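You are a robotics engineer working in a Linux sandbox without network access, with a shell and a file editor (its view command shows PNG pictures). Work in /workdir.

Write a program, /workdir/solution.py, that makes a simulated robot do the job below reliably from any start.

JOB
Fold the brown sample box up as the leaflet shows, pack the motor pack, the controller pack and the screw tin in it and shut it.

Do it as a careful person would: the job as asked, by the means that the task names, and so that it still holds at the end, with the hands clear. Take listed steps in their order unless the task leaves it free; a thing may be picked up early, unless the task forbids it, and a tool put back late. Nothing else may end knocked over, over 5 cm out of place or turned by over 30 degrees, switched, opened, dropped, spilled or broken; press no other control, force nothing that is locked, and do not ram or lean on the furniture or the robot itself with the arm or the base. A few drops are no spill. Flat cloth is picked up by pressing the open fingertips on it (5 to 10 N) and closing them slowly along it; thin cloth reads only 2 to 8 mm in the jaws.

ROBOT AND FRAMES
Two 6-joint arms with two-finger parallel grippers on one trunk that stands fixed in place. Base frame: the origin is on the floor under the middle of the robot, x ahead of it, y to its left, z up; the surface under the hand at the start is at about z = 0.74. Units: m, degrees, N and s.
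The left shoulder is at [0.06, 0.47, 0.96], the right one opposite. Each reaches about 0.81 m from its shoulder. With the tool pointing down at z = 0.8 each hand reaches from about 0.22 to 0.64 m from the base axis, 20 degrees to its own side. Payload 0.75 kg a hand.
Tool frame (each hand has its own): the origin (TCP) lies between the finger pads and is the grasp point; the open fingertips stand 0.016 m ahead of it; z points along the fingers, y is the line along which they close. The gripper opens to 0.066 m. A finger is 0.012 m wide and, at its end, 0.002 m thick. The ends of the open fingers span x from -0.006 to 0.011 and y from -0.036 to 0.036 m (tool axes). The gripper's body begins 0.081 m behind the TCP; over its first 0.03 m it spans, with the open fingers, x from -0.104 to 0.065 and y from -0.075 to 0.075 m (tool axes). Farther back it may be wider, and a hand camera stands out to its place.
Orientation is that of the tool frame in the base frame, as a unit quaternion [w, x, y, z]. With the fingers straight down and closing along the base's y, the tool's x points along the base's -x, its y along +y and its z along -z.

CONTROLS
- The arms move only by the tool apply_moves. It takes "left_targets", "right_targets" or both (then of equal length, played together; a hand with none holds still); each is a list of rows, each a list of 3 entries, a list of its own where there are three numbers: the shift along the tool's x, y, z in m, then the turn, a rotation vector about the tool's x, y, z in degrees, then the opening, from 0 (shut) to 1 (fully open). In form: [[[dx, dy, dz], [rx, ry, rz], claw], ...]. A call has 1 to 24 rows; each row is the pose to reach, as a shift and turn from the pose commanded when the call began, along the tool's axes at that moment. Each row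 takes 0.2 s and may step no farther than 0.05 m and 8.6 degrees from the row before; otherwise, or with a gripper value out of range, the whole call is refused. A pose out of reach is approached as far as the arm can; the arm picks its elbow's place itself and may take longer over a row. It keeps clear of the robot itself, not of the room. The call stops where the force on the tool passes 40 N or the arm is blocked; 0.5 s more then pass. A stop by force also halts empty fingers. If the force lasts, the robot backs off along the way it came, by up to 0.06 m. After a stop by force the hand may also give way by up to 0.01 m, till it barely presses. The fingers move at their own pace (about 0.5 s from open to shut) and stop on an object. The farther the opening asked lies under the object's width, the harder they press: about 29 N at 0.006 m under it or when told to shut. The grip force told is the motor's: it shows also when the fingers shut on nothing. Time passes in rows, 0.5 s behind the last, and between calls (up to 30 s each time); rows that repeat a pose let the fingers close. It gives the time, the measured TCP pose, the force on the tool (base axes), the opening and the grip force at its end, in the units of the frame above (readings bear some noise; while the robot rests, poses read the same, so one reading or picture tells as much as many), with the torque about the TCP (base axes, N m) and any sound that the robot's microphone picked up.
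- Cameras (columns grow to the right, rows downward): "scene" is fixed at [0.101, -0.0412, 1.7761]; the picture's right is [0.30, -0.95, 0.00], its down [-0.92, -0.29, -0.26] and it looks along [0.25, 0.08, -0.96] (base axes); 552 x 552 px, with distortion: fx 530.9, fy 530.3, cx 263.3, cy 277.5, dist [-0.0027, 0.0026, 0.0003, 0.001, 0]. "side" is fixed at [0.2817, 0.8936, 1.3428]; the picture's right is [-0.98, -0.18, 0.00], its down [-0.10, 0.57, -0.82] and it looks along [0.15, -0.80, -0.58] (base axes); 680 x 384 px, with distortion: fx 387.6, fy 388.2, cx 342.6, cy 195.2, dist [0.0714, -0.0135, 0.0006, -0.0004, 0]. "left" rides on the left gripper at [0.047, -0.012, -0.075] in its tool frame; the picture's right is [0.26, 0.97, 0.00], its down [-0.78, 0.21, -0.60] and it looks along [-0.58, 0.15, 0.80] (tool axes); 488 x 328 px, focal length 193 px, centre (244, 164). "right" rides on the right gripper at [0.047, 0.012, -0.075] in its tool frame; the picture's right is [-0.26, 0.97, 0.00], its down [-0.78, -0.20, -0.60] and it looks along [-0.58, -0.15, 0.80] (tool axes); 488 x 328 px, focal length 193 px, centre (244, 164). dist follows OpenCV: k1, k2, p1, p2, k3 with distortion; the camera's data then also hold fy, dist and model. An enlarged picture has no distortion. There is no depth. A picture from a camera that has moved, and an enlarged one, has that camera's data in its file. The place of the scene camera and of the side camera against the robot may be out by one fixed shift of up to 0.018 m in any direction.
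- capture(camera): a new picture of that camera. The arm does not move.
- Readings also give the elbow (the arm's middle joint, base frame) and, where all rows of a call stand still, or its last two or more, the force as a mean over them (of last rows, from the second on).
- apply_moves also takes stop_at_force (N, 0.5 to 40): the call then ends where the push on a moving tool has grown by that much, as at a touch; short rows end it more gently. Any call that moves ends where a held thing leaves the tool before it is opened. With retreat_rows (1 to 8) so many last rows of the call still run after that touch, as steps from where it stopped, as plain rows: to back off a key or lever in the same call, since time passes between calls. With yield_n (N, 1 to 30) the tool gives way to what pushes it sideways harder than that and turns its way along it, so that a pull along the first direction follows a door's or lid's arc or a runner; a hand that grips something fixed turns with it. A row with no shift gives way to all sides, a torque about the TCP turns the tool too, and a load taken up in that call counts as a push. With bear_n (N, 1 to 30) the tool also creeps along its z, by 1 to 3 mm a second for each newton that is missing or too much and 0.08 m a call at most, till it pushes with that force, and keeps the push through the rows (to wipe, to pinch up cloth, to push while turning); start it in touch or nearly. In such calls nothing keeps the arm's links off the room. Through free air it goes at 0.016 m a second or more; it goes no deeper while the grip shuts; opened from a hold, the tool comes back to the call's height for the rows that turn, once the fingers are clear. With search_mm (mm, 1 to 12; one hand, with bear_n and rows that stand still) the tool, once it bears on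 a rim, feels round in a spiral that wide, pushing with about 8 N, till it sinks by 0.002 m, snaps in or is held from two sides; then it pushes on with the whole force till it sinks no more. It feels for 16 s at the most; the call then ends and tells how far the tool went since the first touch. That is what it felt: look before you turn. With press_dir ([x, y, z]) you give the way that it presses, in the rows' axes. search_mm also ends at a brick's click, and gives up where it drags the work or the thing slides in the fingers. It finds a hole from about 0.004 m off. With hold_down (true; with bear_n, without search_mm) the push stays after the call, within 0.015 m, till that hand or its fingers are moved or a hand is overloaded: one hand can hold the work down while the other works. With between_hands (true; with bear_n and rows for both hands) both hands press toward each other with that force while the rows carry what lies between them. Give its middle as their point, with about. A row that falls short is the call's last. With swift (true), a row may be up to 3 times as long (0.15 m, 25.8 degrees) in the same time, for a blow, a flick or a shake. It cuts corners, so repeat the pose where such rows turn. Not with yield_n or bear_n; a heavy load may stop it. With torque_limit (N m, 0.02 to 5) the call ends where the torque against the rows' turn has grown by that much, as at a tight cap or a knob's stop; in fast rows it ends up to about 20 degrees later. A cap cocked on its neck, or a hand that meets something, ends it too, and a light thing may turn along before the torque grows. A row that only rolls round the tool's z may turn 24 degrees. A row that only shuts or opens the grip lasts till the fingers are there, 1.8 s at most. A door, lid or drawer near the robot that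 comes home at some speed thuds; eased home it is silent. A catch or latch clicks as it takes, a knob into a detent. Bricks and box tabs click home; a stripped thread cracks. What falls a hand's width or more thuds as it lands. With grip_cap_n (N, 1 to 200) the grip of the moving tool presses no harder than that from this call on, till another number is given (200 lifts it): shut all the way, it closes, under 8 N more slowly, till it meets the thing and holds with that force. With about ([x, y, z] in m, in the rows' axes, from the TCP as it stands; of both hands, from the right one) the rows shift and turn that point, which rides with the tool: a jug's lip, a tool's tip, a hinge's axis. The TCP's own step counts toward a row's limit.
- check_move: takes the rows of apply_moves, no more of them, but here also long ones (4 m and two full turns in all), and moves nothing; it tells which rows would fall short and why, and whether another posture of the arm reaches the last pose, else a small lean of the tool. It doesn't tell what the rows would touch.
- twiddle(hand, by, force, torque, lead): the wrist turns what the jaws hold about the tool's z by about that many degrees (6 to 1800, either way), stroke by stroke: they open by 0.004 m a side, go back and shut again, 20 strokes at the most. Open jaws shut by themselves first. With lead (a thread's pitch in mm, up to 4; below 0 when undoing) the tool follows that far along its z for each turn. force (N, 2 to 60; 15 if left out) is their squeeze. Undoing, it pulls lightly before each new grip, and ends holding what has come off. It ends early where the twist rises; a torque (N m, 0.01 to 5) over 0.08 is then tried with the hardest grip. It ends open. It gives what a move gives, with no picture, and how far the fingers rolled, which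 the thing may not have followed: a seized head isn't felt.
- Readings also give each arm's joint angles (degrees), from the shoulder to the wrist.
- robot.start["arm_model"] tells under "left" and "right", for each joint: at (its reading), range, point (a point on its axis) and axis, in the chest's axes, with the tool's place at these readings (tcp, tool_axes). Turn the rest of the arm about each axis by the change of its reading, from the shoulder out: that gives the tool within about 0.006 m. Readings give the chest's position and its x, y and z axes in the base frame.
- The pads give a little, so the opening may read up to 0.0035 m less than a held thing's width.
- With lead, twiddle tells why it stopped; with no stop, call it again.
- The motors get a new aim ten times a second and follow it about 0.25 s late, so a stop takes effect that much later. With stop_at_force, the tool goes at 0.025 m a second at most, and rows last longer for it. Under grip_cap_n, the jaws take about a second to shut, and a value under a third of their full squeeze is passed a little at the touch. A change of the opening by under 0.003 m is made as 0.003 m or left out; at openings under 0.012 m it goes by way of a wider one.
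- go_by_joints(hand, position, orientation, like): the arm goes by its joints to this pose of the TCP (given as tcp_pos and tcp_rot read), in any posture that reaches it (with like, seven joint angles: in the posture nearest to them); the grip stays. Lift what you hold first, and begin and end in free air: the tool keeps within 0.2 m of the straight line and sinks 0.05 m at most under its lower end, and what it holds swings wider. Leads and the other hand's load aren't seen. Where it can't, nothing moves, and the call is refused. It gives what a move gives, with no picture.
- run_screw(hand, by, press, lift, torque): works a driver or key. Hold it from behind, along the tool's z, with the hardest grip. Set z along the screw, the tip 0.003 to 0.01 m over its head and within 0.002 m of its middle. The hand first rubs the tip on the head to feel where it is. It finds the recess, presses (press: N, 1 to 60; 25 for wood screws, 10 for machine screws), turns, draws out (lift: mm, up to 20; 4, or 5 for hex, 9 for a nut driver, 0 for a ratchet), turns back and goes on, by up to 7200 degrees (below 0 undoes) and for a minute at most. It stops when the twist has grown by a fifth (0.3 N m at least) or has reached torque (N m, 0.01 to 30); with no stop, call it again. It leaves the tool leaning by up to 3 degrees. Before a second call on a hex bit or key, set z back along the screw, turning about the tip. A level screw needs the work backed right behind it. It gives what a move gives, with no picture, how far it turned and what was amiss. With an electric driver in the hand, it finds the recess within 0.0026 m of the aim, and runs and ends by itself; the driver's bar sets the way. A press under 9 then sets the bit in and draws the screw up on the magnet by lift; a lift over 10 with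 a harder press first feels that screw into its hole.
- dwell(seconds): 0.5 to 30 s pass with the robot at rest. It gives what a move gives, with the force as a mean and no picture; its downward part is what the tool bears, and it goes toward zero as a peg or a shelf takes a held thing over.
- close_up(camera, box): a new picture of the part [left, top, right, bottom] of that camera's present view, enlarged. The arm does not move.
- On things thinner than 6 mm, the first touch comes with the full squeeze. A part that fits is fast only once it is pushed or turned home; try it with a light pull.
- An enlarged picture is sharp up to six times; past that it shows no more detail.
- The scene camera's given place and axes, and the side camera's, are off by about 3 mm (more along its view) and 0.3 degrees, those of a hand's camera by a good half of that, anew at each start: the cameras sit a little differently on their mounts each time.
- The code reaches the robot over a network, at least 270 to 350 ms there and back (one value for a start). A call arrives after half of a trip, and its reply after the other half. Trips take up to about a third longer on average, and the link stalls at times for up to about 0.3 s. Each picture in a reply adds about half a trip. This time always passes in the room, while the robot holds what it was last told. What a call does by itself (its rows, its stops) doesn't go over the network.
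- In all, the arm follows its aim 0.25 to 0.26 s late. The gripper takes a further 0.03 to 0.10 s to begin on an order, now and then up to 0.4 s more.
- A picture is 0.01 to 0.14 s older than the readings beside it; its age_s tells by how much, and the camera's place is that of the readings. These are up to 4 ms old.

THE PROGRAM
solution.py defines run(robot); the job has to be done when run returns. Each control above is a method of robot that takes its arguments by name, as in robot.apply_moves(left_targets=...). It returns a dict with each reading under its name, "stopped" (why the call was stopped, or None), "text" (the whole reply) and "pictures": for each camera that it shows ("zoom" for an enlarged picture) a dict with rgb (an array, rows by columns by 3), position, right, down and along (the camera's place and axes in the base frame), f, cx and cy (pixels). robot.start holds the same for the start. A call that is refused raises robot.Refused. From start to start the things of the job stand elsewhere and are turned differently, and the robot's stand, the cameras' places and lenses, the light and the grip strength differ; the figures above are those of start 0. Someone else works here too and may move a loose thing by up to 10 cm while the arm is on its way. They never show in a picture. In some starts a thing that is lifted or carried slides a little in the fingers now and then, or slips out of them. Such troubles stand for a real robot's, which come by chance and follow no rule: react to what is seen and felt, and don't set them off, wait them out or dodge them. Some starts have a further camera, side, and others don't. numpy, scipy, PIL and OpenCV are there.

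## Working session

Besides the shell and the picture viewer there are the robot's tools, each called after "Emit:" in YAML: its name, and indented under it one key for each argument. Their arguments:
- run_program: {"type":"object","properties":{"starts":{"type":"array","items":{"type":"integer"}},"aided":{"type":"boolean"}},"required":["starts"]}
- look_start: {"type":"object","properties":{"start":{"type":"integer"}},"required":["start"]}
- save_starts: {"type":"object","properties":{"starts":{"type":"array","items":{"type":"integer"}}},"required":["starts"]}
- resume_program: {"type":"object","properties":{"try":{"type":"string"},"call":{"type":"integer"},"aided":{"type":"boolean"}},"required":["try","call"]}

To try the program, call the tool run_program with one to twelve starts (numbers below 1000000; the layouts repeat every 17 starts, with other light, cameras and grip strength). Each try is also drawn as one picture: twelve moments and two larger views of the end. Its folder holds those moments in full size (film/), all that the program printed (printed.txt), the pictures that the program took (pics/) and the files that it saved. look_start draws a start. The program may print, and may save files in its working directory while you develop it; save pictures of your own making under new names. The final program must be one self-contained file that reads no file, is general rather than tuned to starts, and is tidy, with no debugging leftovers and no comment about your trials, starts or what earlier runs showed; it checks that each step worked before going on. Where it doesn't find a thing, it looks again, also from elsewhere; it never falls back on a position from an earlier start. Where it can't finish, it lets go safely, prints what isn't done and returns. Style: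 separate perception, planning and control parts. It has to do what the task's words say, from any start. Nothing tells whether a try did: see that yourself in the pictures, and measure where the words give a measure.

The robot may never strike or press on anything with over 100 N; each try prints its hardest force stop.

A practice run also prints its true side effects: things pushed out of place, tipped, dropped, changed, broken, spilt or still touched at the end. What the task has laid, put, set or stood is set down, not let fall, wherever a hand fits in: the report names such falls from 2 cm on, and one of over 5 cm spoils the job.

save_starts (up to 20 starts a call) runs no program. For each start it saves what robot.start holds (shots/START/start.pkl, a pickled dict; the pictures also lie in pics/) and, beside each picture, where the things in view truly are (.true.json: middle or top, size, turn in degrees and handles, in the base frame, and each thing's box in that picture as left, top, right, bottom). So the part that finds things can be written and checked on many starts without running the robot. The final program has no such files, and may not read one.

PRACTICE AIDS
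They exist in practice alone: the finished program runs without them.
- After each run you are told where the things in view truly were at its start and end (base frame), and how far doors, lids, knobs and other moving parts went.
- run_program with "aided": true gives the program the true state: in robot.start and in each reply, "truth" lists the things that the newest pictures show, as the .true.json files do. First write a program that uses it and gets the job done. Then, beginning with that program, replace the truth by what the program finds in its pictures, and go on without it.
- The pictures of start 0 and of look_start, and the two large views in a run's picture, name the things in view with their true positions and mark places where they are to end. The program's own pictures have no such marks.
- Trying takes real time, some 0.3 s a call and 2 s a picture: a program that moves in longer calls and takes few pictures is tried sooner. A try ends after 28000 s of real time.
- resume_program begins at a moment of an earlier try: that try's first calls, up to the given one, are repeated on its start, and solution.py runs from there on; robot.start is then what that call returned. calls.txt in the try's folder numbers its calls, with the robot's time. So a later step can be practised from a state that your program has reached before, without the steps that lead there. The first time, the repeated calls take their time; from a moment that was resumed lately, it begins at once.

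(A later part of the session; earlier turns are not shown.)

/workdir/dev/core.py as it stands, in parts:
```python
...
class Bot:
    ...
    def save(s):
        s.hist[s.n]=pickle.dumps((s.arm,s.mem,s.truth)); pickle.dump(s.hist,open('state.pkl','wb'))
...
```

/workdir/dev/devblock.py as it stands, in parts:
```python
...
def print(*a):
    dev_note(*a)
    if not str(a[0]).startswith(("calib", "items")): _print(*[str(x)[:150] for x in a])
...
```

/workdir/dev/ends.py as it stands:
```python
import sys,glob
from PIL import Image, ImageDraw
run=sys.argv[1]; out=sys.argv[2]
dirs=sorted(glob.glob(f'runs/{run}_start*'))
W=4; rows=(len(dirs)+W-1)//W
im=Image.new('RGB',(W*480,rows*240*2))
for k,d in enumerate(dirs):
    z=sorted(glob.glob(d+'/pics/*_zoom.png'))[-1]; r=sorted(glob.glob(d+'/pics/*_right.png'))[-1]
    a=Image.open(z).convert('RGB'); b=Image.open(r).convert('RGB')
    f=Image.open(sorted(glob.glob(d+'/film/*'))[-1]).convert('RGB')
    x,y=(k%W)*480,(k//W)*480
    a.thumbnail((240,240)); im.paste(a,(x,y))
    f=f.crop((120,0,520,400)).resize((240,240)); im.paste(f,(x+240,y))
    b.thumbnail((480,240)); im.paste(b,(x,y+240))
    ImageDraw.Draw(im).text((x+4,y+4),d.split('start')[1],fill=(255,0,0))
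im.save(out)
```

```bash
cd /workdir; cp solution.py /tmp/solution_final_071.py; python3 dev/ends.py 071 /tmp/ends071.png; grep -n "def roll_in" -B45 -A62 solution.py; cat runs/071_start30412/printed.txt; head -c 600 runs/071_start30412/calls.txt; grep -vc "apply_moves$\|capture$\|close_up$" runs/071_start30412/calls.txt
```

```text
2567-            self.look(folder.hand, [name])
2568-        if self.angles[name] < 88:
2569-            raise Trouble(f"the {name} does not stay upright")
2570-
2571-    def fold_flap(self, stage):
2572-        self.fold_up(stage.paths["fold"], 54, 130)
2573-
2574-    def work_on_ears(self, stage, leg, result, enough, **options):
2575-        """One hand holds the box down while the other does each ear that needs it."""
2576-        ears = stage.creases
2577-        self.park(stage.paths[ears[0]][0].hand)
2578-        holder = self.approach(stage.paths["hold"])
2579-        self.follow(holder, "hold", step=0.005)
2580-        for name in ears:
2581-            for _ in range(2):
2582-                if self.angles[name] < enough:
2583-                    path = self.approach(stage.paths[name])
2584-                    self.follow(path, leg, cap=NO_CAP, **options)
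2585-                    self.follow(path, "leave", **options)
2586-                    self.angles[name] = result
2587-                    self.look(path.hand, [name])
2588-        self.follow(holder, "leave", step=0.012)
2589-        if min(self.angles[name] for name in ears) < enough:
2590-            raise Trouble("an ear does not stay in")
2591-
2592-    def fold_ears(self, stage):
2593-        self.work_on_ears(stage, "turn", 75, 60, turn_step=6.6)
2594-
2595-    def tuck_ears(self, stage):
2596-        self.work_on_ears(stage, "sweep", 88, 83, step=0.012)
2597-
2598-    def roll_front_wall(self, stage):
2599-        """Only its tabs can keep the front wall upright, so both the sound and the sight are checked."""
2600-        if self.angles["front wall"] < 76:
2601-            self.rig.heard = ""
2602-        if not self.has_clicked():
2603-            self.seat_tabs(stage, self.roll_in(stage))
2604-        self.look("right", ["front wall"], stage.angles)
2605-        if self.angles["front wall"] < 76:
2606-            self.angles.update({"wall top": 0, "inner wall": 100})
2607-            raise Trouble("the front wall has come undone")
2608-
2609-    def has_clicked(self):
2610-        return "click" in self.rig.heard
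2611-
2612:    def roll_in(self, stage):
2613-        """Raises the front wall and rolls the inner wall in. Returns the path of the hand that then pinches both."""
2614-        if self.has_rolled and self.angles["inner wall"] > 50 and self.angles["front wall"] < 76:
2615-            self.unroll(stage)
2616-        if self.angles["front wall"] < 8:
2617-            self.fold_up(stage.paths["fold"], 7, 0)
2618-        self.rig.withdraw("right")
2619-        holder = self.approach(stage.paths["hold"])
2620-        self.pinch(holder, 25)
2621-        self.follow(holder, "hold")
2622-        self.angles["near side"] = 90
2623-        roll = self.approach(roll_paths(self.angles["inner wall"], self.has_rolled))
2624-        self.has_rolled = True
2625-        self.angles.update({"near side": 78, "front wall": 50, "inner wall": 100})
2626-        for leg, most in (("lift", 0.019), ("over", 0.022), ("down", 0.032), ("round", 0.021)):
2627-            self.follow(roll, leg, step=0.006, turn_step=4, jolts=1)
2628-            if np.linalg.norm(self.rig.lag("right")) > most:
2629-                raise Trouble("the finger is caught on the front wall")
2630-        self.follow(roll, "close", step=0.004, turn_step=3, hold=2, jolts=2)
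2631-        self.pinch_double_wall(roll)
2632-        self.follow(holder, "leave")
2633-        return roll
2634-
2635-    def unroll(self, stage):
2636-        self.park("right")
2637-        holder = self.approach(hold_paths("left", 0.15))
2638-        self.follow(holder, "hold", step=0.005)
2639-        self.follow(self.approach(unroll_paths(), held=True), "sweep", "leave", step=0.008)
2640-        self.follow(holder, "leave", step=0.012)
2641-        self.park("right")
2642-        self.look(None, stage.creases, {"front wall": 20, "inner wall": 45})
2643-
2644-    def pinch_double_wall(self, pincher):
2645-        """Closes on both walls at the floor, where the fingers have the longest lever."""
2646-        for _ in range(3):
2647-            self.follow(pincher, "sink", step=0.003, turn_step=3, hold=2, cap=NO_CAP, jolts=2)
2648-            self.follow(pincher, "pinch", step=0.004, turn_step=3, hold=2, jolts=2)
2649-            self.follow(pincher, "shut", hold=8, jolts=2)
2650-            if self.rig.opening("right") < 0.0105:
2651-                break
2652-        if not 0.005 < self.rig.opening("right") < 0.015:
2653-            raise Trouble("the fingers have not closed on the double wall")
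2654-
2655-    def seat_tabs(self, stage, pincher):
2656-        """One hand bears on the double wall while the other eases and renews its pinch, until the tabs click."""
2657-        seat = self.approach(stage.paths["seat"], held=True)
2658-        moves = ([(pincher, "shut", 7), (pincher, "shut", 5), (pincher, "shut", 3), (seat, "harder", None)]
2659-                 + 4 * [(pincher, "ease", 6), (pincher, "shut", 6)])
2660-        for attempt in range(3):
2661-            if attempt:
2662-                self.follow(seat, "touch", step=0.004, jolts=2)
2663-                self.pinch_double_wall(pincher)
2664-            self.follow(seat, "touch", step=0.006, jolts=2)
2665-            self.follow(seat, "press", step=0.002, jolts=2)
2666-            for path, leg, cap in moves:
2667-                if not self.has_clicked():
2668-                    self.follow(path, leg, hold=4, cap=cap, jolts=2)
2669-            if self.has_clicked():
2670-                break
2671-        self.follow(pincher, "leave", jolts=2)
2672-        self.follow(seat, "leave", step=0.01, jolts=2)
2673-        if not self.has_clicked():
2674-            raise Trouble("the tabs have not clicked into their slots")
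The box is folded, packed and shut.
1 2.6 s go_by_joints
2 5.2 s go_by_joints
3 5.5 s capture
4 6.8 s close_up
5 10.7 s apply_moves
6 11.1 s capture
7 16.2 s apply_moves
8 16.6 s capture
9 21.2 s apply_moves
10 21.7 s capture
11 24.1 s apply_moves
12 24.6 s capture
13 28.9 s apply_moves
14 29.4 s capture
15 33.7 s apply_moves
16 34.1 s capture
17 39.1 s apply_moves
18 44.4 s apply_moves
19 44.8 s capture
20 50.2 s apply_moves
21 50.6 s capture
22 55.3 s apply_moves
23 55.7 s capture
24 57.9 s apply_moves
25 58.3 s capture
26 61.9 s apply_moves
27 62.2 s capture
28 65.7 s apply_moves
29 66.1 s capture
30 70.8 s apply_moves
31 71.2
```

View /tmp/ends071.png

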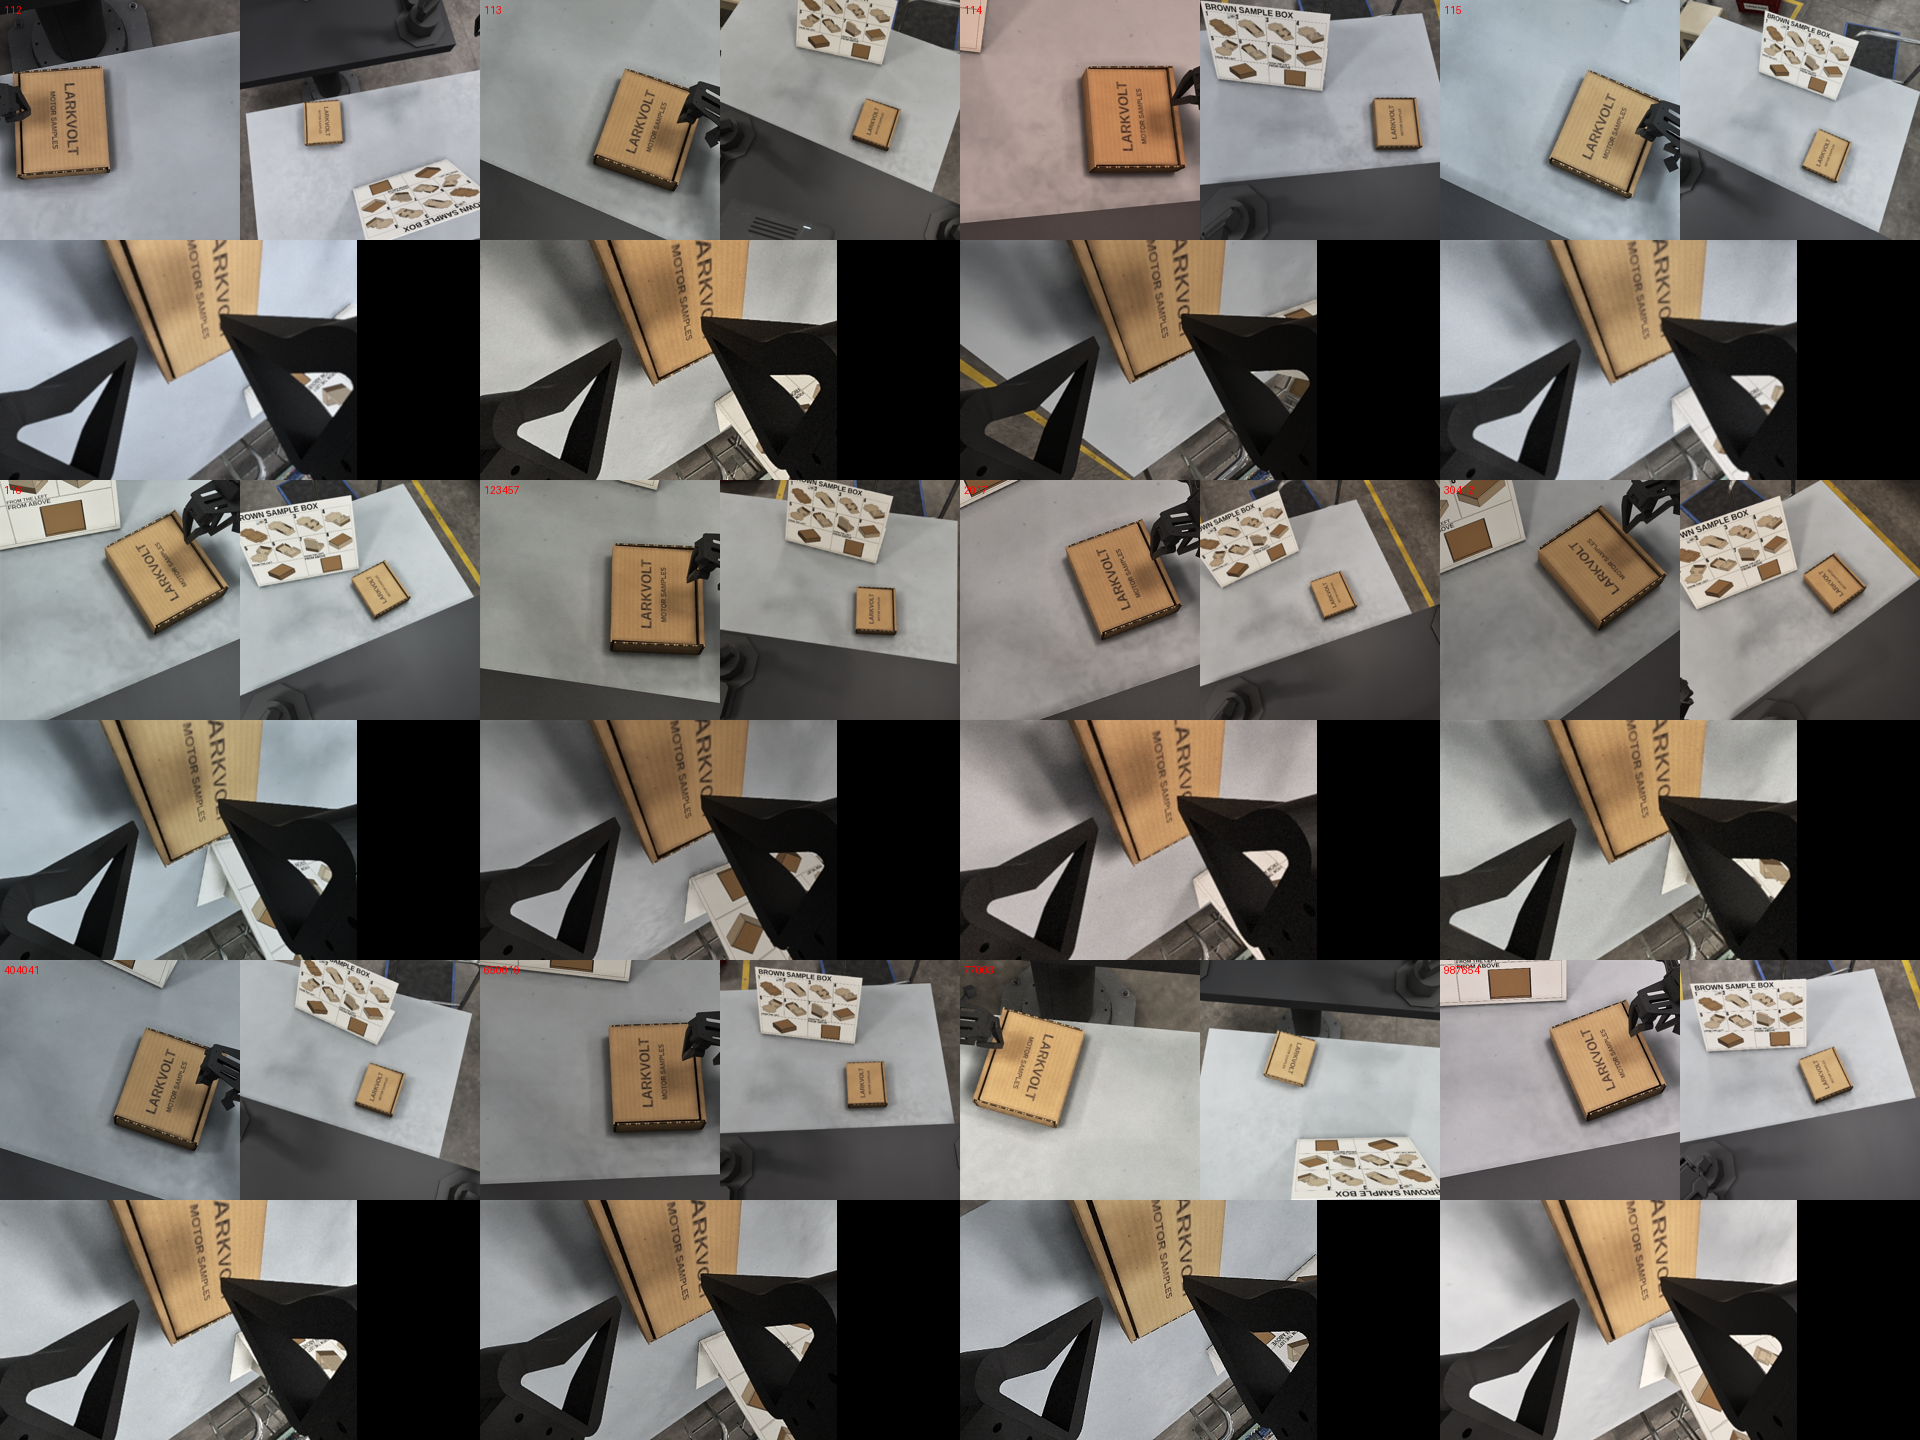

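```bash
cd /workdir; grep -v "apply_moves$\|capture$\|close_up$\|go_by_joints$" runs/071_start404041/calls.txt runs/071_start30412/calls.txt | head; ls runs/071_start30412/film runs/071_start404041/film; ls runs/071_start30412/pics/*.png | sed 's/.*\///' | tr '\n' ' '; echo; sed -n '/def fold_up/,/def fold_flap/p' solution.py; sed -n '/^def scoop/,/^def [a-r,t-z]/p' solution.py | head -80
```

```text
runs/071_start30412/film:
00_0s.png
01_39s.png
02_79s.png
03_130s.png
04_207s.png
05_281s.png
06_416s.png
07_552s.png
08_650s.png
09_804s.png
10_911s.png
11_1057s.png

runs/071_start404041/film:
00_0s.png
01_29s.png
02_86s.png
03_127s.png
04_184s.png
05_281s.png
06_391s.png
07_606s.png
08_711s.png
09_835s.png
10_960s.png
11_1071s.png
000_left.png 000_right.png 000_scene.png 000_side.png 004_scene.png 005_zoom.png 008_left.png 011_left.png 014_left.png 016_left.png 019_left.png 021_left.png 027_right.png 030_right.png 033_right.png 035_right.png 038_right.png 040_right.png 043_right.png 045_zoom.png 046_scene.png 047_zoom.png 048_scene.png 052_right.png 061_right.png 065_right.png 074_right.png 077_right.png 086_right.png 091_zoom.png 092_left.png 103_zoom.png 104_left.png 113_zoom.png 114_left.png 124_zoom.png 125_left.png 126_scene.png 129_zoom.png 130_left.png 136_zoom.png 137_left.png 142_zoom.png 143_left.png 153_zoom.png 154_left.png 162_zoom.png 163_left.png 174_zoom.png 175_left.png 176_scene.png 180_zoom.png 181_left.png 188_zoom.png 189_left.png 195_zoom.png 196_right.png 200_zoom.png 202_left.png 207_zoom.png 208_left.png 213_zoom.png 214_left.png 218_zoom.png 219_left.png 225_zoom.png 226_left.png 230_zoom.png 231_right.png 236_zoom.png 237_right.png 241_zoom.png 242_right.png 247_zoom.png 248_right.png 255_zoom.png 256_right.png 265_zoom.png 270_zoom.png 271_left.png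 278_zoom.png 279_right.png 303_zoom.png 304_right.png 307_scene.png 312_zoom.png 313_right.png 318_zoom.png 319_right.png 322_zoom.png 323_right.png 328_zoom.png 329_left.png 332_zoom.png 333_left.png 336_zoom.png 337_left.png 340_zoom.png 341_left.png 348_zoom.png 349_left.png 359_zoom.png 360_left.png 368_zoom.png 369_left.png 377_zoom.png 378_left.png 382_zoom.png 383_left.png 392_zoom.png 393_left.png 403_zoom.png 404_left.png 411_zoom.png 412_left.png 415_zoom.png 416_left.png 426_zoom.png 427_left.png 434_zoom.png 435_left.png 444_zoom.png 445_left.png 447_zoom.png 448_scene.png 451_right.png 458_right.png 461_right.png 470_right.png 474_right.png 481_right.png 483_scene.png 484_zoom.png 487_zoom.png 488_right.png 494_zoom.png 495_left.png 507_zoom.png 508_right.png 517_zoom.png 518_right.png 527_zoom.png 528_right.png 
    def fold_up(self, paths, enough, goal):
        """Raises a flat panel, stroke by stroke, until it rests at `enough` or more."""
        name = paths[0].name
        self.park(HANDS[paths[0].hand == "left"])
        folder, before = None, None
        for _ in range(7):
            if self.angles[name] >= enough:
                return folder
            if folder is None:
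                folder = Folder(self, self.room.choose(paths, [self.box]))
                before = self.box
                folder.hover(self.angles[name])
                self.look(folder.hand)
                if before.distance(self.box) > 0.012:
                    folder = None
                    continue
            angle = folder.lift() if self.angles[name] < 6 else folder.turn(self.angles[name], goal)
            self.angles[name] = angle
            self.look(None if name == "inner wall" else folder.hand, [name])
        raise Trouble(f"the {name} does not stay up")

    def fold_side(self, stage):
        self.fold_up(stage.paths["fold"], 66, 137)

    def fold_wing(self, stage):
        name = stage.name
        folder = self.fold_up(stage.paths["fold"], 70, 170)
        for _ in range(3):
            if self.angles[name] >= 92:
                return
            if folder is None:
                folder = Folder(self, self.room.choose(stage.paths["fold"], [self.box]))
                folder.hover(self.angles[name])
                self.look(folder.hand)
            self.angles[name] = folder.flatten()
            self.look(folder.hand, [name])
        if self.angles[name] < 88:
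            raise Trouble(f"the {name} does not stay upright")

    def fold_flap(self, stage):
```

```bash
cd /workdir; python3 - <<'E'
from PIL import Image
d='runs/071_start30412/pics/'
fs=['303_zoom','304_right','323_right','447_zoom','484_zoom','481_right']
im=Image.new('RGB',(1650,900))
for k,f in enumerate(fs):
    a=Image.open(d+f+'.png').convert('RGB'); a.thumbnail((550,450)); im.paste(a,((k%3)*550,(k//3)*450))
im.save('/tmp/v30412.png')
E
sed -n '/^class Folder/,/^class [A-EG-Z]/p' solution.py | head -130; ls runs/071_start404041/pics/*.png | sed 's/.*\///' | head -75 | tr '\n' ' '; sed -n 60,175p runs/071_start404041/calls.txt | tr '\n' ';' | sed 's/apply_moves/m/g'
```

```text
class Folder:
    """Folds up a panel that lies on the table, with one hand astride its crease."""

    def __init__(self, job, path):
        self.job, self.rig, self.path, self.hand = job, job.rig, path, path.hand
        self.foot = self.roll = 0

    def move(self, ways, **options):
        return self.rig.move({self.hand: placed(self.job.box, ways)}, **options)

    def way(self, roll, gap, **more):
        return self.path.way(self.foot, roll, gap, **more)

    def inset_for(self, angle):
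        """How far inside the crease to stand, so that the outer finger just clears the panel."""
        if angle < 6:
            return self.path.first_inset
        return min(0.026, FULL - self.path.length * cos(angle) - 0.006)

    def true_foot(self):
        point = self.rig.true_point(self.hand, fingertip(-self.path.flip, self.rig.opening(self.hand)))
        return ((self.job.box.to_own(point) - self.path.hinge) @ self.path.frame)[0]

    def hover(self, angle):
        self.foot = -self.inset_for(angle)
        self.job.travel(self.hand, placed(self.job.box, [self.way(0, FULL, lift=0.008)])[0])

    def stand(self, inset, roll, force):
        """Sets the fingertips down. Returns the push at which they bear with about that force."""
        self.foot, self.roll = -inset, roll
        self.move([self.way(roll, FULL, lift=0.005)], step=0.012)
        self.move([self.way(roll, FULL), self.way(roll, FULL, press=14)], step=0.004)
        press = np.clip(14 + (force - self.rig.borne(self.hand)) / 1.3, 12, 27)
        self.move([self.way(roll, FULL, press=press)])
        return press

    def release(self):
        """Opens and rolls back, with the inner fingertip staying on its spot."""
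        gap, before = self.rig.opening(self.hand), self.true_foot()
        count = max(3, int((FULL - gap) / 0.0045))
        self.move([self.way(self.roll, gap, press=9)]
                  + [self.way(self.roll * (1 - k / count), min(FULL, gap + max(0.004, (FULL - gap) * (k + 1) / count)),
                              press=9) for k in range(count)] + [self.way(0, FULL, press=9)], turn_step=6.5)
        self.foot += self.true_foot() - before
        self.move([self.way(0, FULL), self.way(0, FULL, lift=0.004)], step=0.004)

    def lift(self):
        """Pinches the flat panel by its edge and rolls it up. Returns the angle to expect."""
        inset, length = self.path.first_inset, self.path.length
        press = self.stand(inset, -2, 29)
        claw = inset + length - 0.014
        self.move([self.way(-2, inset + length - 0.001, claw=claw, press=press)], hold=5, cap=8)
        gap = self.rig.opening(self.hand)
        arc = self.path.lift_arc(gap + 0.0005 - length) if gap > claw + 0.003 else []
        if arc:
            self.move([self.way(roll, gap, claw=claw, press=press) for roll in (-2.7, -3.3, -3.3)]
                      + [self.way(roll, width, claw=claw, press=press, pull=6)
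                         for roll, width, _ in [(-3.1, gap, 0)] + arc], turn_step=3.2)
            self.roll, self.foot = arc[-1][0], self.true_foot()
        held = bool(arc) and self.rig.opening(self.hand) > claw + 0.002
        self.release()
        return springs_back_to(arc[-1][2]) if held else 0

    def turn(self, angle, goal):
        """Bends the raised panel on toward the goal. Returns the angle to expect."""
        inset = self.inset_for(max(angle, 6))
        press = self.stand(inset, 0, 26)
        arc = self.path.turn_arc(inset, angle)
        self.roll, gap, reached = arc[-1]
        steep = reached - self.roll >= 50
        claw = gap - (0.003 if steep else 0.009)
        self.move([self.way(roll, width, claw=claw, press=press, pull=pull)
                   for roll, width, pull in [(0, arc[0][1], 0)] * 4 + [(*point[:2], 3) for point in arc]],
                  turn_step=4, cap=6)
        if steep:
            arc, reached = self.path.overfold_arc(inset, reached, self.roll, claw, goal)
            self.roll = arc[-1][0]
            self.move([self.way(roll, width, claw=arc[-1][1] - 0.003 if k >= len(arc) - 2 else width,
                                press=press, pull=3) for k, (roll, width) in enumerate(arc)],
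                      turn_step=5, hold=4, cap=16)
        self.release()
        return springs_back_to(reached)

    def flatten(self):
        """Lays a standing panel right over, so that it springs back to the upright only."""
        press = self.stand(self.path.length + 0.01, 22, 26)
        self.move([self.way(22, gap, press=press, pull=3) for gap in np.linspace(0.0625, 0.028, 9)]
                  + [self.way(roll, 0.028, press=press) for roll in np.linspace(22, 5, 6)], hold=2, cap=20)
        self.move([self.way(22, 0.028, press=9)], turn_step=5)
        self.move([self.way(22, gap, press=9) for gap in np.linspace(0.033, FULL, 7)]
                  + [self.way(22, FULL), self.way(22, FULL, lift=0.004)])
        return 93


# =============================================================================
# The job
# =============================================================================

class Job:
000_left.png 000_right.png 000_scene.png 000_side.png 004_scene.png 005_zoom.png 008_left.png 011_left.png 014_left.png 016_left.png 019_left.png 021_left.png 027_right.png 030_right.png 033_right.png 035_right.png 038_right.png 040_right.png 043_right.png 045_zoom.png 046_scene.png 047_zoom.png 048_scene.png 052_right.png 061_right.png 067_zoom.png 068_left.png 073_zoom.png 074_left.png 078_zoom.png 079_left.png 084_zoom.png 085_left.png 088_zoom.png 089_left.png 100_zoom.png 101_left.png 111_zoom.png 112_left.png 122_zoom.png 126_zoom.png 127_left.png 136_zoom.png 137_left.png 138_scene.png 141_zoom.png 142_left.png 148_zoom.png 149_left.png 154_zoom.png 155_left.png 165_zoom.png 166_left.png 174_zoom.png 175_left.png 184_zoom.png 185_left.png 190_zoom.png 191_right.png 195_zoom.png 196_left.png 201_zoom.png 202_left.png 205_zoom.png 206_left.png 211_zoom.png 212_left.png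 215_scene.png 218_zoom.png 219_left.png 224_zoom.png 225_left.png 229_zoom.png 230_left.png 234_zoom.png 60 135.2 s close_up;61 135.8 s capture;62 138.3 s m;63 140.4 s m;64 143.3 s m;65 143.7 s close_up;66 144.4 s capture;67 147.5 s m;68 149.0 s m;69 149.4 s close_up;70 150.1 s capture;71 151.4 s m;72 153.6 s m;73 154.8 s m;74 156.9 s m;75 162.6 s m;76 164.7 s m;77 168.4 s m;78 170.1 s m;79 170.5 s close_up;80 171.2 s capture;81 172.6 s m;82 174.7 s m;83 175.8 s m;84 181.5 s m;85 183.9 s m;86 187.9 s m;87 189.8 s m;88 190.2 s close_up;89 190.8 s capture;90 192.4 s m;91 194.5 s m;92 195.6 s m;93 200.5 s m;94 202.3 s m;95 205.2 s m;96 210.1 s m;97 210.5 s close_up;98 215.7 s m;99 217.1 s m;100 217.6 s close_up;101 218.1 s capture;102 219.5 s m;103 221.6 s m;104 222.7 s m;105 224.7 s m;106 230.3 s m;107 234.3 s m;108 236.0 s m;109 236.4 s close_up;110 237.1 s capture;111 237.8 s capture;112 240.1 s m;113 241.2 s m;114 241.6 s close_up;115 242.2 s capture;116 244.6 s m;117 246.7 s m;118 249.1 s m;119 251.4 s m;120 251.8 s close_up;121 252.4 s capture;122 259.1 s m;123 263.7 s m;124 265.1 s m;125 265.5 s close_up;126 266.1 s capture;127 267.5 s m;128 269.6 s m;129 270.7 s m;130 272.8 s m;131 278.5 s m;132 281.3 s m;133 284.8 s m;134 286.6 s m;135 287.1 s close_up;136 287.6 s capture;137 289.0 s m;138 291.2 s m;139 292.3 s m;140 297.6 s m;141 301.0 s m;142 302.8 s m;143 303.1 s close_up;144 303.7 s capture;145 305.2 s m;146 307.4 s m;147 308.6 s m;148 312.8 s m;149 316.9 s m;150 320.8 s m;151 322.6 s m;152 323.1 s close_up;153 323.6 s capture;154 329.2 s m;155 334.3 s m;156 335.9 s m;157 336.2 s close_up;158 336.8 s capture;159 339.4 s m;160 344.6 s m;161 345.8 s m;162 346.2 s close_up;163 346.9 s capture;164 352.9 s m;165 355.1 s m;166 359.2 s m;167 359.6 s close_up;168 360.2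 s capture;169 366.2 s m;170 367.3 s m;171 367.7 s close_up;172 368.3 s capture;173 374.3 s m;174 376.4 s m;175 380.5 s m;
```

View /tmp/v30412.png

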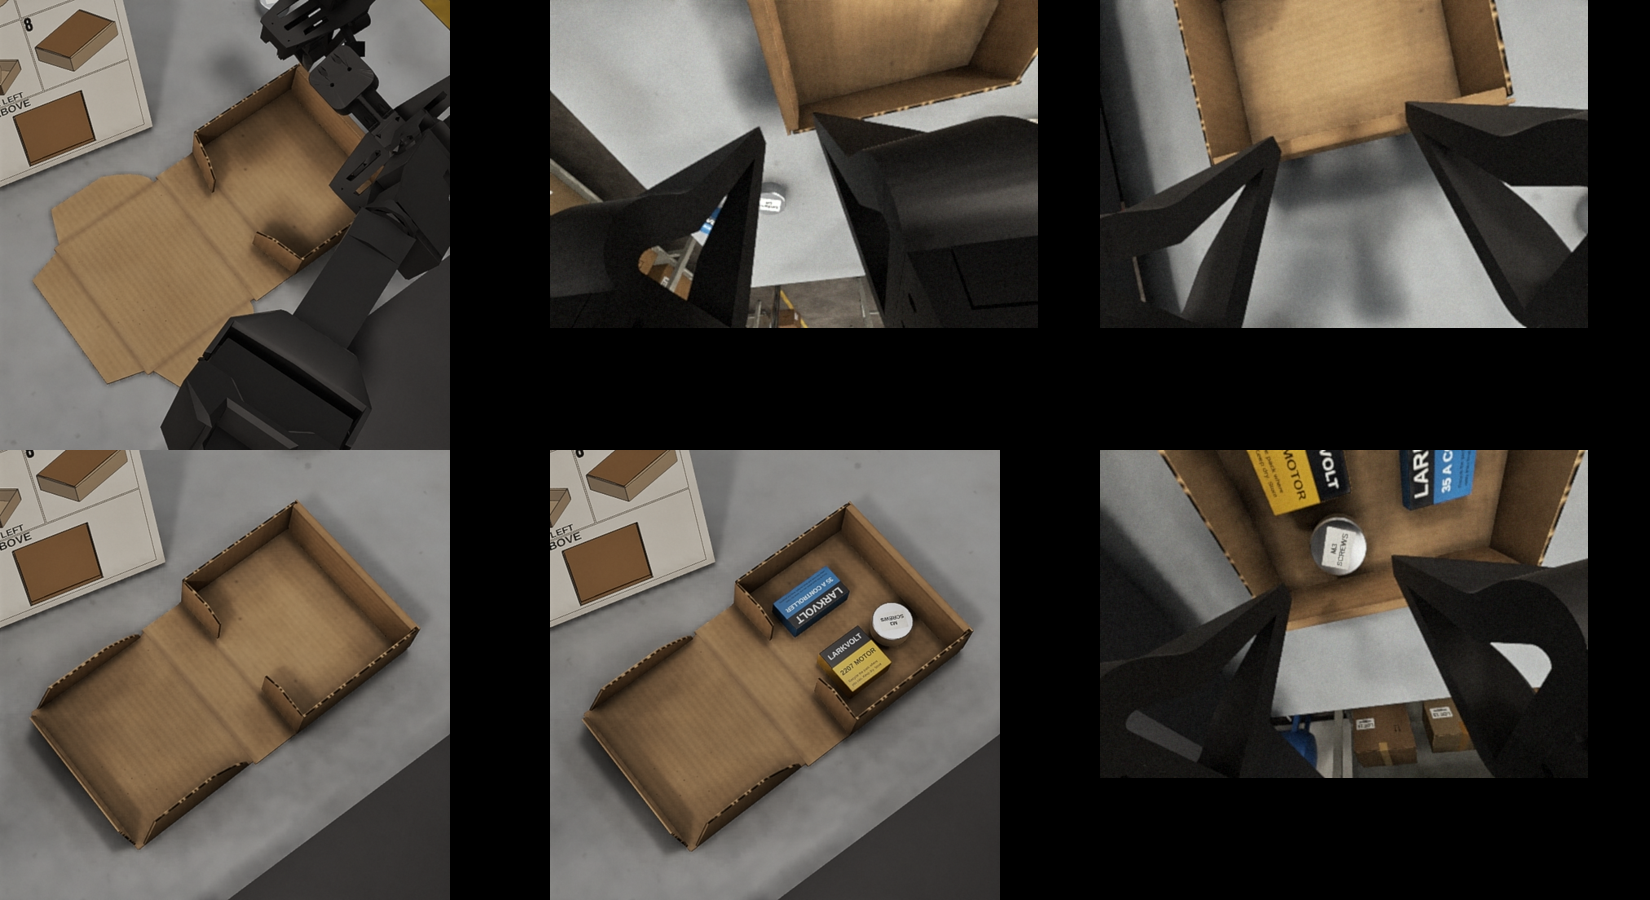

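```bash
cd /workdir; awk '$2>555 && $2<720' runs/071_start30412/calls.txt | tr '\n' ';' | sed 's/apply_moves/m/g'; echo; sed -n '/^def seat_paths/,/^def [a-z]/p' solution.py; sed -n '/^def roll_paths/,/^def [a-z]/p' solution.py; cat dev/seat.py | head -40; grep -n "truth" src/*.py | head
```

```text
250 557.2 s m;251 561.8 s m;252 562.8 s m;253 564.3 s m;254 566.2 s m;255 568.2 s m;256 570.1 s m;257 572.6 s m;258 575.7 s m;259 576.0 s close_up;260 576.6 s capture;261 582.7 s m;262 583.1 s capture;263 589.4 s m;264 590.8 s m;265 595.7 s m;266 596.8 s m;267 597.2 s close_up;268 597.7 s capture;269 599.9 s m;270 601.8 s m;271 604.3 s m;272 606.7 s m;273 607.1 s close_up;274 607.8 s capture;275 610.5 s m;276 611.6 s m;277 612.0 s close_up;278 612.6 s capture;279 615.2 s m;280 620.5 s m;281 621.6 s m;282 622.1 s close_up;283 622.7 s capture;284 628.3 s m;285 631.4 s m;286 631.8 s close_up;287 632.4 s capture;288 635.2 s m;289 636.3 s m;290 636.7 s close_up;291 637.2 s capture;292 642.8 s m;293 646.1 s m;294 646.5 s close_up;295 647.1 s capture;296 650.3 s m;297 654.8 s m;298 660.5 s m;299 664.2 s m;300 665.8 s m;301 666.2 s close_up;302 666.7 s capture;303 668.1 s m;304 670.2 s m;305 671.4 s m;306 673.5 s m;307 679.7 s m;308 683.0 s m;309 686.4 s m;310 688.0 s m;311 688.5 s close_up;312 689.1 s capture;313 690.8 s m;314 692.9 s m;315 694.0 s m;316 698.5 s m;317 702.0 s m;318 706.0 s m;319 707.6 s m;320 708.1 s close_up;321 708.7 s capture;322 710.7 s m;323 712.8 s m;324 714.1 s m;325 718.5 s m;
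def seat_paths():
    """The shut fingers press the double wall's top down, which drives the tabs into their slots."""
    def path(spin):
        touch = way((-0.06, -0.073, 0.056), rot_x(-28) @ rot_y(-22) @ DOWN @ rot_z(spin), 0)
        return Path("left", hover=[raised(touch, 0.02)], touch=[raised(touch, 0.005)],
                    press=[touch._replace(push=vec(0, 0, -18))], harder=[touch._replace(push=vec(0, 0, -22))],
                    leave=[touch, raised(touch, 0.012), raised(touch, 0.05)])
    return [path(spin) for spin in (90, 0)]


def top_press_paths(y=-0.073, z=0.056, force=14):
def roll_paths(first_roll=0, soft=False):
    """One fingertip raises the front wall and rolls the inner wall over it and down.

    The other finger pushes the far side upright meanwhile, goes round the corner and backs the front wall.
    """
    def at(point, tilt, swing=0, gap=0, claw=None, push=(0, 0, 0)):
        turn = rot_x(tilt) @ rot_z(swing) @ DOWN
        low_corner = -np.sign(turn[2, 0]) * 0.005 * np.clip(swing / 20, 0, 1)
        return way(MM * (vec(*point) - (0, 76.5, 0)), turn, MM * (gap if claw is None else claw), push,
                   fingertip(1, MM * gap) + (low_corner, 0, 0))

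    def between(point, other, push):
        x, y, z = vec(*point) - other
        return at(point, atan(z, y), atan(-x, np.hypot(y, z)), min(66, np.linalg.norm((x, y, z))), push=push)

    def on_inner(wall, rolled):
        # Starting near the top and drawing outward makes the lower of the two creases give way, too.
        return vec(64, *inner_wall_point(wall, rolled, np.interp(rolled, (40, 88, 112), (28, 33, 36))))

    def beside(wall, rolled, x, push=(0, 1, -2)):
        point, slopes = on_inner(wall, rolled), (134, 149, 177, 201, 218, 233)
        back = np.interp(wall + rolled, slopes, (24, 24, 22, 24, 21, 18))
        below = np.interp(wall + rolled, slopes, (27, 28, 28, 27, 21, 16))
        return between(point, vec(x, point[1] - back, point[2] - below), push)

    if soft:
        # Creases that were rolled before give way too easily: the front wall itself is pushed past the ears first.
        lift = ([at((0, -113, 3), 45), at((0, -48, 3), 45)]
                + [at((0, *front_wall_point(wall, 44)), 45, push=(0, 4 * sin(wall), 4 * cos(wall)))
                   for wall in range(18, 91, 18)]
                + [at((0, y, z), 45) for y, z in ((-42, 42), (-49, 47), (-28, 60))] + [at((25, -8, 63), 45, 20, 20)])
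    else:
        arc = ((-113, 2.5), (-99, 2.5), (-94, 20), (-85, 36), (-64, 62), (-37, 79))
        lift = [at((0, y, z), 45) for y, z in arc] + [at((25, -11, 83), 45, 20, 20)]
    upright = np.clip(first_roll + 10, 30, 80)
    return [Path(
        "right", hover=[at((0, -115, 14), 45)],
        lift=lift + [at(on_inner(88, upright), 45, 50, 60)],
        over=[beside(89, rolled, 116) for rolled in (45, 60, 75) if rolled > upright]
        + [beside(89, 88, x) for x in (114, 108, 102, 96, 91)],
        down=[beside(wall, rolled, 91, (-1, 0, -3)) for wall, rolled in ((89, 100), (89, 112), (88, 130))]
        + [beside(86, 147, 91, (-1, -1, -3))],
        round=[between(on_inner(86, 147), vec(*other), (0, -2, -3))
               for other in ((99, 8, 10), (101, -4, 9), (99, -14, 9), (85, -16, 9), (64, -14, 12))]
        + [between(on_inner(88, 152), vec(64, *front_wall_point(88, 16)), (0, 0, -2))],
        close=[at((62, 20, 22), 10, 0, 23), at((61, 16, 20), 0, 0, 18, 14)],
        sink=[at((60, y, z), 0, 0, y + 2, push=(0, 0, -down)) for y, z, down in ((20, 14, 5), (24, 7, 6), (24, 3, 5))],
        pinch=[at((60, y, 3.5), -1, 0, gap, claw, (0, 0, -3)) for y, gap, claw in ((17, 19, 13), (12, 14, 6))],
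        shut=[at((60, 3.5, 6), 0)], ease=[at((60, 3.5, 6), 0, claw=13)],
        leave=[at((60, 3.5, 6), 0, claw=26)] * 3 + [at((60, 3.5, 90), 0, claw=26)])]


def unroll_paths():
import sys,glob,re
for d in sorted(sum([glob.glob(f'/workdir/runs/{r}*_start*') for r in sys.argv[1].split(',')],[])):
    out=[]; on=False; L=open(d+'/log.txt').read().splitlines(); wt=None
    for i,l in enumerate(L):
        if ' STAGE ' in l: on='front wall' in l
        if not on: continue
        if 'attempt' in l: break
        m=re.match(r'\d+ (pinch_double_wall/shut|seat_tabs/shut|seat_tabs/press) \w lag \[(.*?)\] F \[(.*?)\] op ([\d.]+)/(\d+)',l)
        if m:
            if 'press' in m[1]: out.append('P'+m[3].split()[2]+'('+','.join(m[2].split())+')'); continue
            t=re.search(r"wall top', ([\d.]+)",L[i+1]); out.append(('|' if 'pinch' in m[1] else '')+f"{float(t[1]) if t else 0:.0f}/{m[4]}/{m[5]}"+('*' if 'click' in l else ''))
    e=re.search(r'END.*?WT=(\d+)','\n'.join(L)); print(d.split('/')[-1].replace('_start',' '),*out[:9],'END',e and e[1])
```

```bash
cd /workdir; cat > solution.py <<'E'
def run(robot):
    print(robot.start.get("text", "")[:900])
    for reply in (robot.start, robot.capture(camera="scene"), robot.capture(camera="right"), robot.capture(camera="left")):
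        for thing in reply.get("truth") or []:
            if "wall" in str(thing.get("name")):
                print(thing)
        print("-")
E
```

```text
(no output)
```

Emit:
resume_program:
  try: "071_start30412"
  call: 256
  aided: true

```text
start 30412: the program ran to its end; ended at 572 s after 3 calls; force stops 0; side effects: sample box front is still touched; sample box inner is still touched; picture: runs/072_start30412/film.png
truly, at the start (base frame, m): brown sample box middle [0.294, 0.227, 0.741], turned 1.0 degrees; motor pack middle [0.399, -0.054, 0.751], turned -66.0 degrees; brown sample box inside top [0.294, 0.229, 0.743], turned 1.0 degrees; controller pack middle [0.314, -0.182, 0.75], turned 31.0 degrees; screw tin middle [0.489, -0.088, 0.75], turned 66.0 degrees; brown sample box right side middle [0.41, 0.229, 0.741], turned to 0.0 degrees (shut 90.0, open 0.0); brown sample box back wall middle [0.292, 0.328, 0.741], turned to -0.0 degrees (shut 90.0, open 0.0); brown sample box inner wall middle [0.296, 0.07, 0.741], turned to -0.0 degrees (shut 90.0, open 0.0); brown sample box right back ear middle [0.408, 0.33, 0.741], turned to 0.0 degrees (shut 90.0, open 0.0); brown sample box front wall middle [0.296, 0.126, 0.741], turned to -0.0 degrees (shut 90.0, open 0.0); brown sample box wall top middle [0.296, 0.098, 0.741], turned to -0.0 degrees (shut 90.0, open 0.0); brown sample box right front ear middle [0.412, 0.126, 0.741], turned to -0.0 degrees (shut 90.0, open 0.0); brown sample box left side middle [0.178, 0.225, 0.741], turned to 0.0 degrees (shut 90.0, open 0.0); brown sample box left back ear middle [0.177, 0.326, 0.741], turned to 0.0 degrees (shut 90.0, open 0.0); brown sample box lid middle [0.291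, 0.424, 0.741], turned to 0.0 degrees (shut 90.0, open 0.0); brown sample box left front ear middle [0.18, 0.123, 0.741], turned to -0.0 degrees (shut 90.0, open 0.0)
truly, at the end (base frame, m): brown sample box middle [0.367, -0.034, 0.743], turned 1.0 degrees; motor pack middle [0.279, -0.27, 0.751], turned -66.0 degrees; brown sample box inside top [0.367, -0.033, 0.745], turned 1.0 degrees; controller pack middle [0.57, -0.265, 0.75], turned 32.0 degrees; screw tin middle [0.556, -0.166, 0.75], turned 66.0 degrees; brown sample box right front ear middle [0.43, -0.107, 0.77], turned to 89.7 degrees (shut 90.0, open 0.0); brown sample box left front ear middle [0.305, -0.109, 0.766], turned to 89.7 degrees (shut 90.0, open 0.0); brown sample box front wall middle [0.368, -0.111, 0.768], turned to 90.1 degrees (shut 90.0, open 0.0); brown sample box inner wall middle [0.367, -0.104, 0.769], turned to 100.6 degrees (shut 90.0, open 0.0); brown sample box wall top middle [0.367, -0.107, 0.793], turned to 79.9 degrees (shut 90.0, open 0.0); brown sample box left side middle [0.275, -0.036, 0.766], turned to 90.3 degrees (shut 90.0, open 0.0); brown sample box right side middle [0.459, -0.033, 0.77], turned to 88.8 degrees (shut 90.0, open 0.0); brown sample box left back ear middle [0.301, 0.045, 0.766], turned to 74.4 degrees (shut 90.0, open 0.0); brown sample box right back ear middle [0.431, 0.046, 0.77], turned to 75.9 degrees (shut 90.0, open 0.0); brown sample box back wall middle [0.366, 0.067, 0.743], turned to 0.2 degrees (shut 90.0, open 0.0); brown sample box left lid wing middle [0.258, 0.164, 0.742], turned to 0.5 degrees (shut 90.0, open 0.0)
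truly, parts that move: brown sample box right side turns from 90 (shut) to 0 (open) degrees: 0 at the start, 0 to 138.8 on the way, 88.8 at the end; brown sample box back wall turns from 90 (shut) to 0 (open) degrees: -0 at the start, -1.1 to 0.2 on the way, 0.2 at the end; brown sample box inner wall turns from 90 (shut) to 0 (open) degrees: -0 at the start, -0 to 108.8 on the way, 100.6 at the end; brown sample box right back ear turns from 90 (shut) to 0 (open) degrees: 0 at the start, -8.4 to 143.8 on the way, 75.9 at the end; brown sample box front wall turns from 90 (shut) to 0 (open) degrees: -0 at the start, -0 to 90.5 on the way, 90.1 at the end; brown sample box wall top turns from 90 (shut) to 0 (open) degrees: -0 at the start, -0 to 96.7 on the way, 79.9 at the end; brown sample box right front ear turns from 90 (shut) to 0 (open) degrees: -0 at the start, -8.4 to 143.6 on the way, 89.7 at the end; brown sample box left side turns from 90 (shut) to 0 (open) degrees: 0 at the start, 0 to 136 on the way, 90.3 at the end
0.02], 'pivot': [0.366, 0.042, 0.743], 'now': 0.2, 'shut_open': [90.0, 0.0]}
-
{'name': 'brown sample box front wall', 'centre': [0.368, -0.111, 0.768], 'moves': 'turns', 'axis': [-1.0, -0.01, -0.02], 'pivot': [0.368, -0.111, 0.743], 'now': 90.1, 'shut_open': [90.0, 0.0]}
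{'name': 'brown sample box inner wall', 'centre': [0.368, -0.104, 0.769], 'handles': [[0.368, -0.105, 0.753]], 'moves': 'turns', 'axis': [-1.0, -0.01, -0.02], 'pivot': [0.367, -0.104, 0.793], 'now': 100.6, 'shut_open': [90.0, 0.0]}
{'name': 'brown sample box wall top', 'centre': [0.367, -0.107, 0.793], 'moves': 'turns', 'axis': [-1.0, -0.01, -0.02], 'pivot': [0.367, -0.111, 0.792], 'now': 79.8, 'shut_open': [90.0, 0.0]}
{'name': 'brown sample box back wall', 'centre': [0.366, 0.067, 0.743], 'moves': 'turns', 'axis': [1.0, 0.01, 0.02], 'pivot': [0.366, 0.042, 0.743], 'now': 0.2, 'shut_open': [90.0, 0.0]}
-
{'name': 'brown sample box front wall', 'centre': [0.368, -0.111, 0.768], 'moves': 'turns', 'axis': [-1.0, -0.01, -0.02], 'pivot': [0.368, -0.111, 0.743], 'now': 90.1, 'shut_open': [90.0, 0.0]}
{'name': 'brown sample box inner wall', 'centre': [0.368, -0.104, 0.769], 'handles': [[0.368, -0.105, 0.753]], 'moves': 'turns', 'axis': [-1.0, -0.01, -0.02], 'pivot': [0.367, -0.104, 0.793], 'now': 100.6, 'shut_open': [90.0, 0.0]}
{'name': 'brown sample box wall top', 'centre': [0.367, -0.107, 0.793], 'moves': 'turns', 'axis': [-1.0, -0.01, -0.02], 'pivot': [0.367, -0.111, 0.792], 'now': 79.9, 'shut_open': [90.0, 0.0]}
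{'name': 'brown sample box back wall', 'centre': [0.366, 0.067, 0.743], 'moves': 'turns', 'axis': [1.0, 0.01, 0.02], 'pivot': [0.366, 0.042, 0.743], 'now': 0.2, 'shut_open': [90.0, 0.0]}
-
{'name': 'brown sample box front wall', 'centre': [0.368, -0.111, 0.768], 'moves': 'turns', 'axis': [-1.0, -0.01, -0.02], 'pivot': [0.368, -0.111, 0.743], 'now': 90.1, 'shut_open': [90.0, 0.0]}
{'name': 'brown sample box inner wall', 'centre': [0.367, -0.104, 0.769], 'handles': [[0.368, -0.105, 0.753]], 'moves': 'turns', 'axis': [-1.0, -0.01, -0.02], 'pivot': [0.367, -0.104, 0.793], 'now': 100.6, 'shut_open': [90.0, 0.0]}
{'name': 'brown sample box wall top', 'centre': [0.367, -0.107, 0.793], 'moves': 'turns', 'axis': [-1.0, -0.01, -0.02], 'pivot': [0.367, -0.111, 0.792], 'now': 79.9, 'shut_open': [90.0, 0.0]}
{'name': 'brown sample box back wall', 'centre': [0.366, 0.067, 0.743], 'moves': 'turns', 'axis': [1.0, 0.01, 0.02], 'pivot': [0.366, 0.042, 0.743], 'now': 0.2, 'shut_open': [90.0, 0.0]}
-
```

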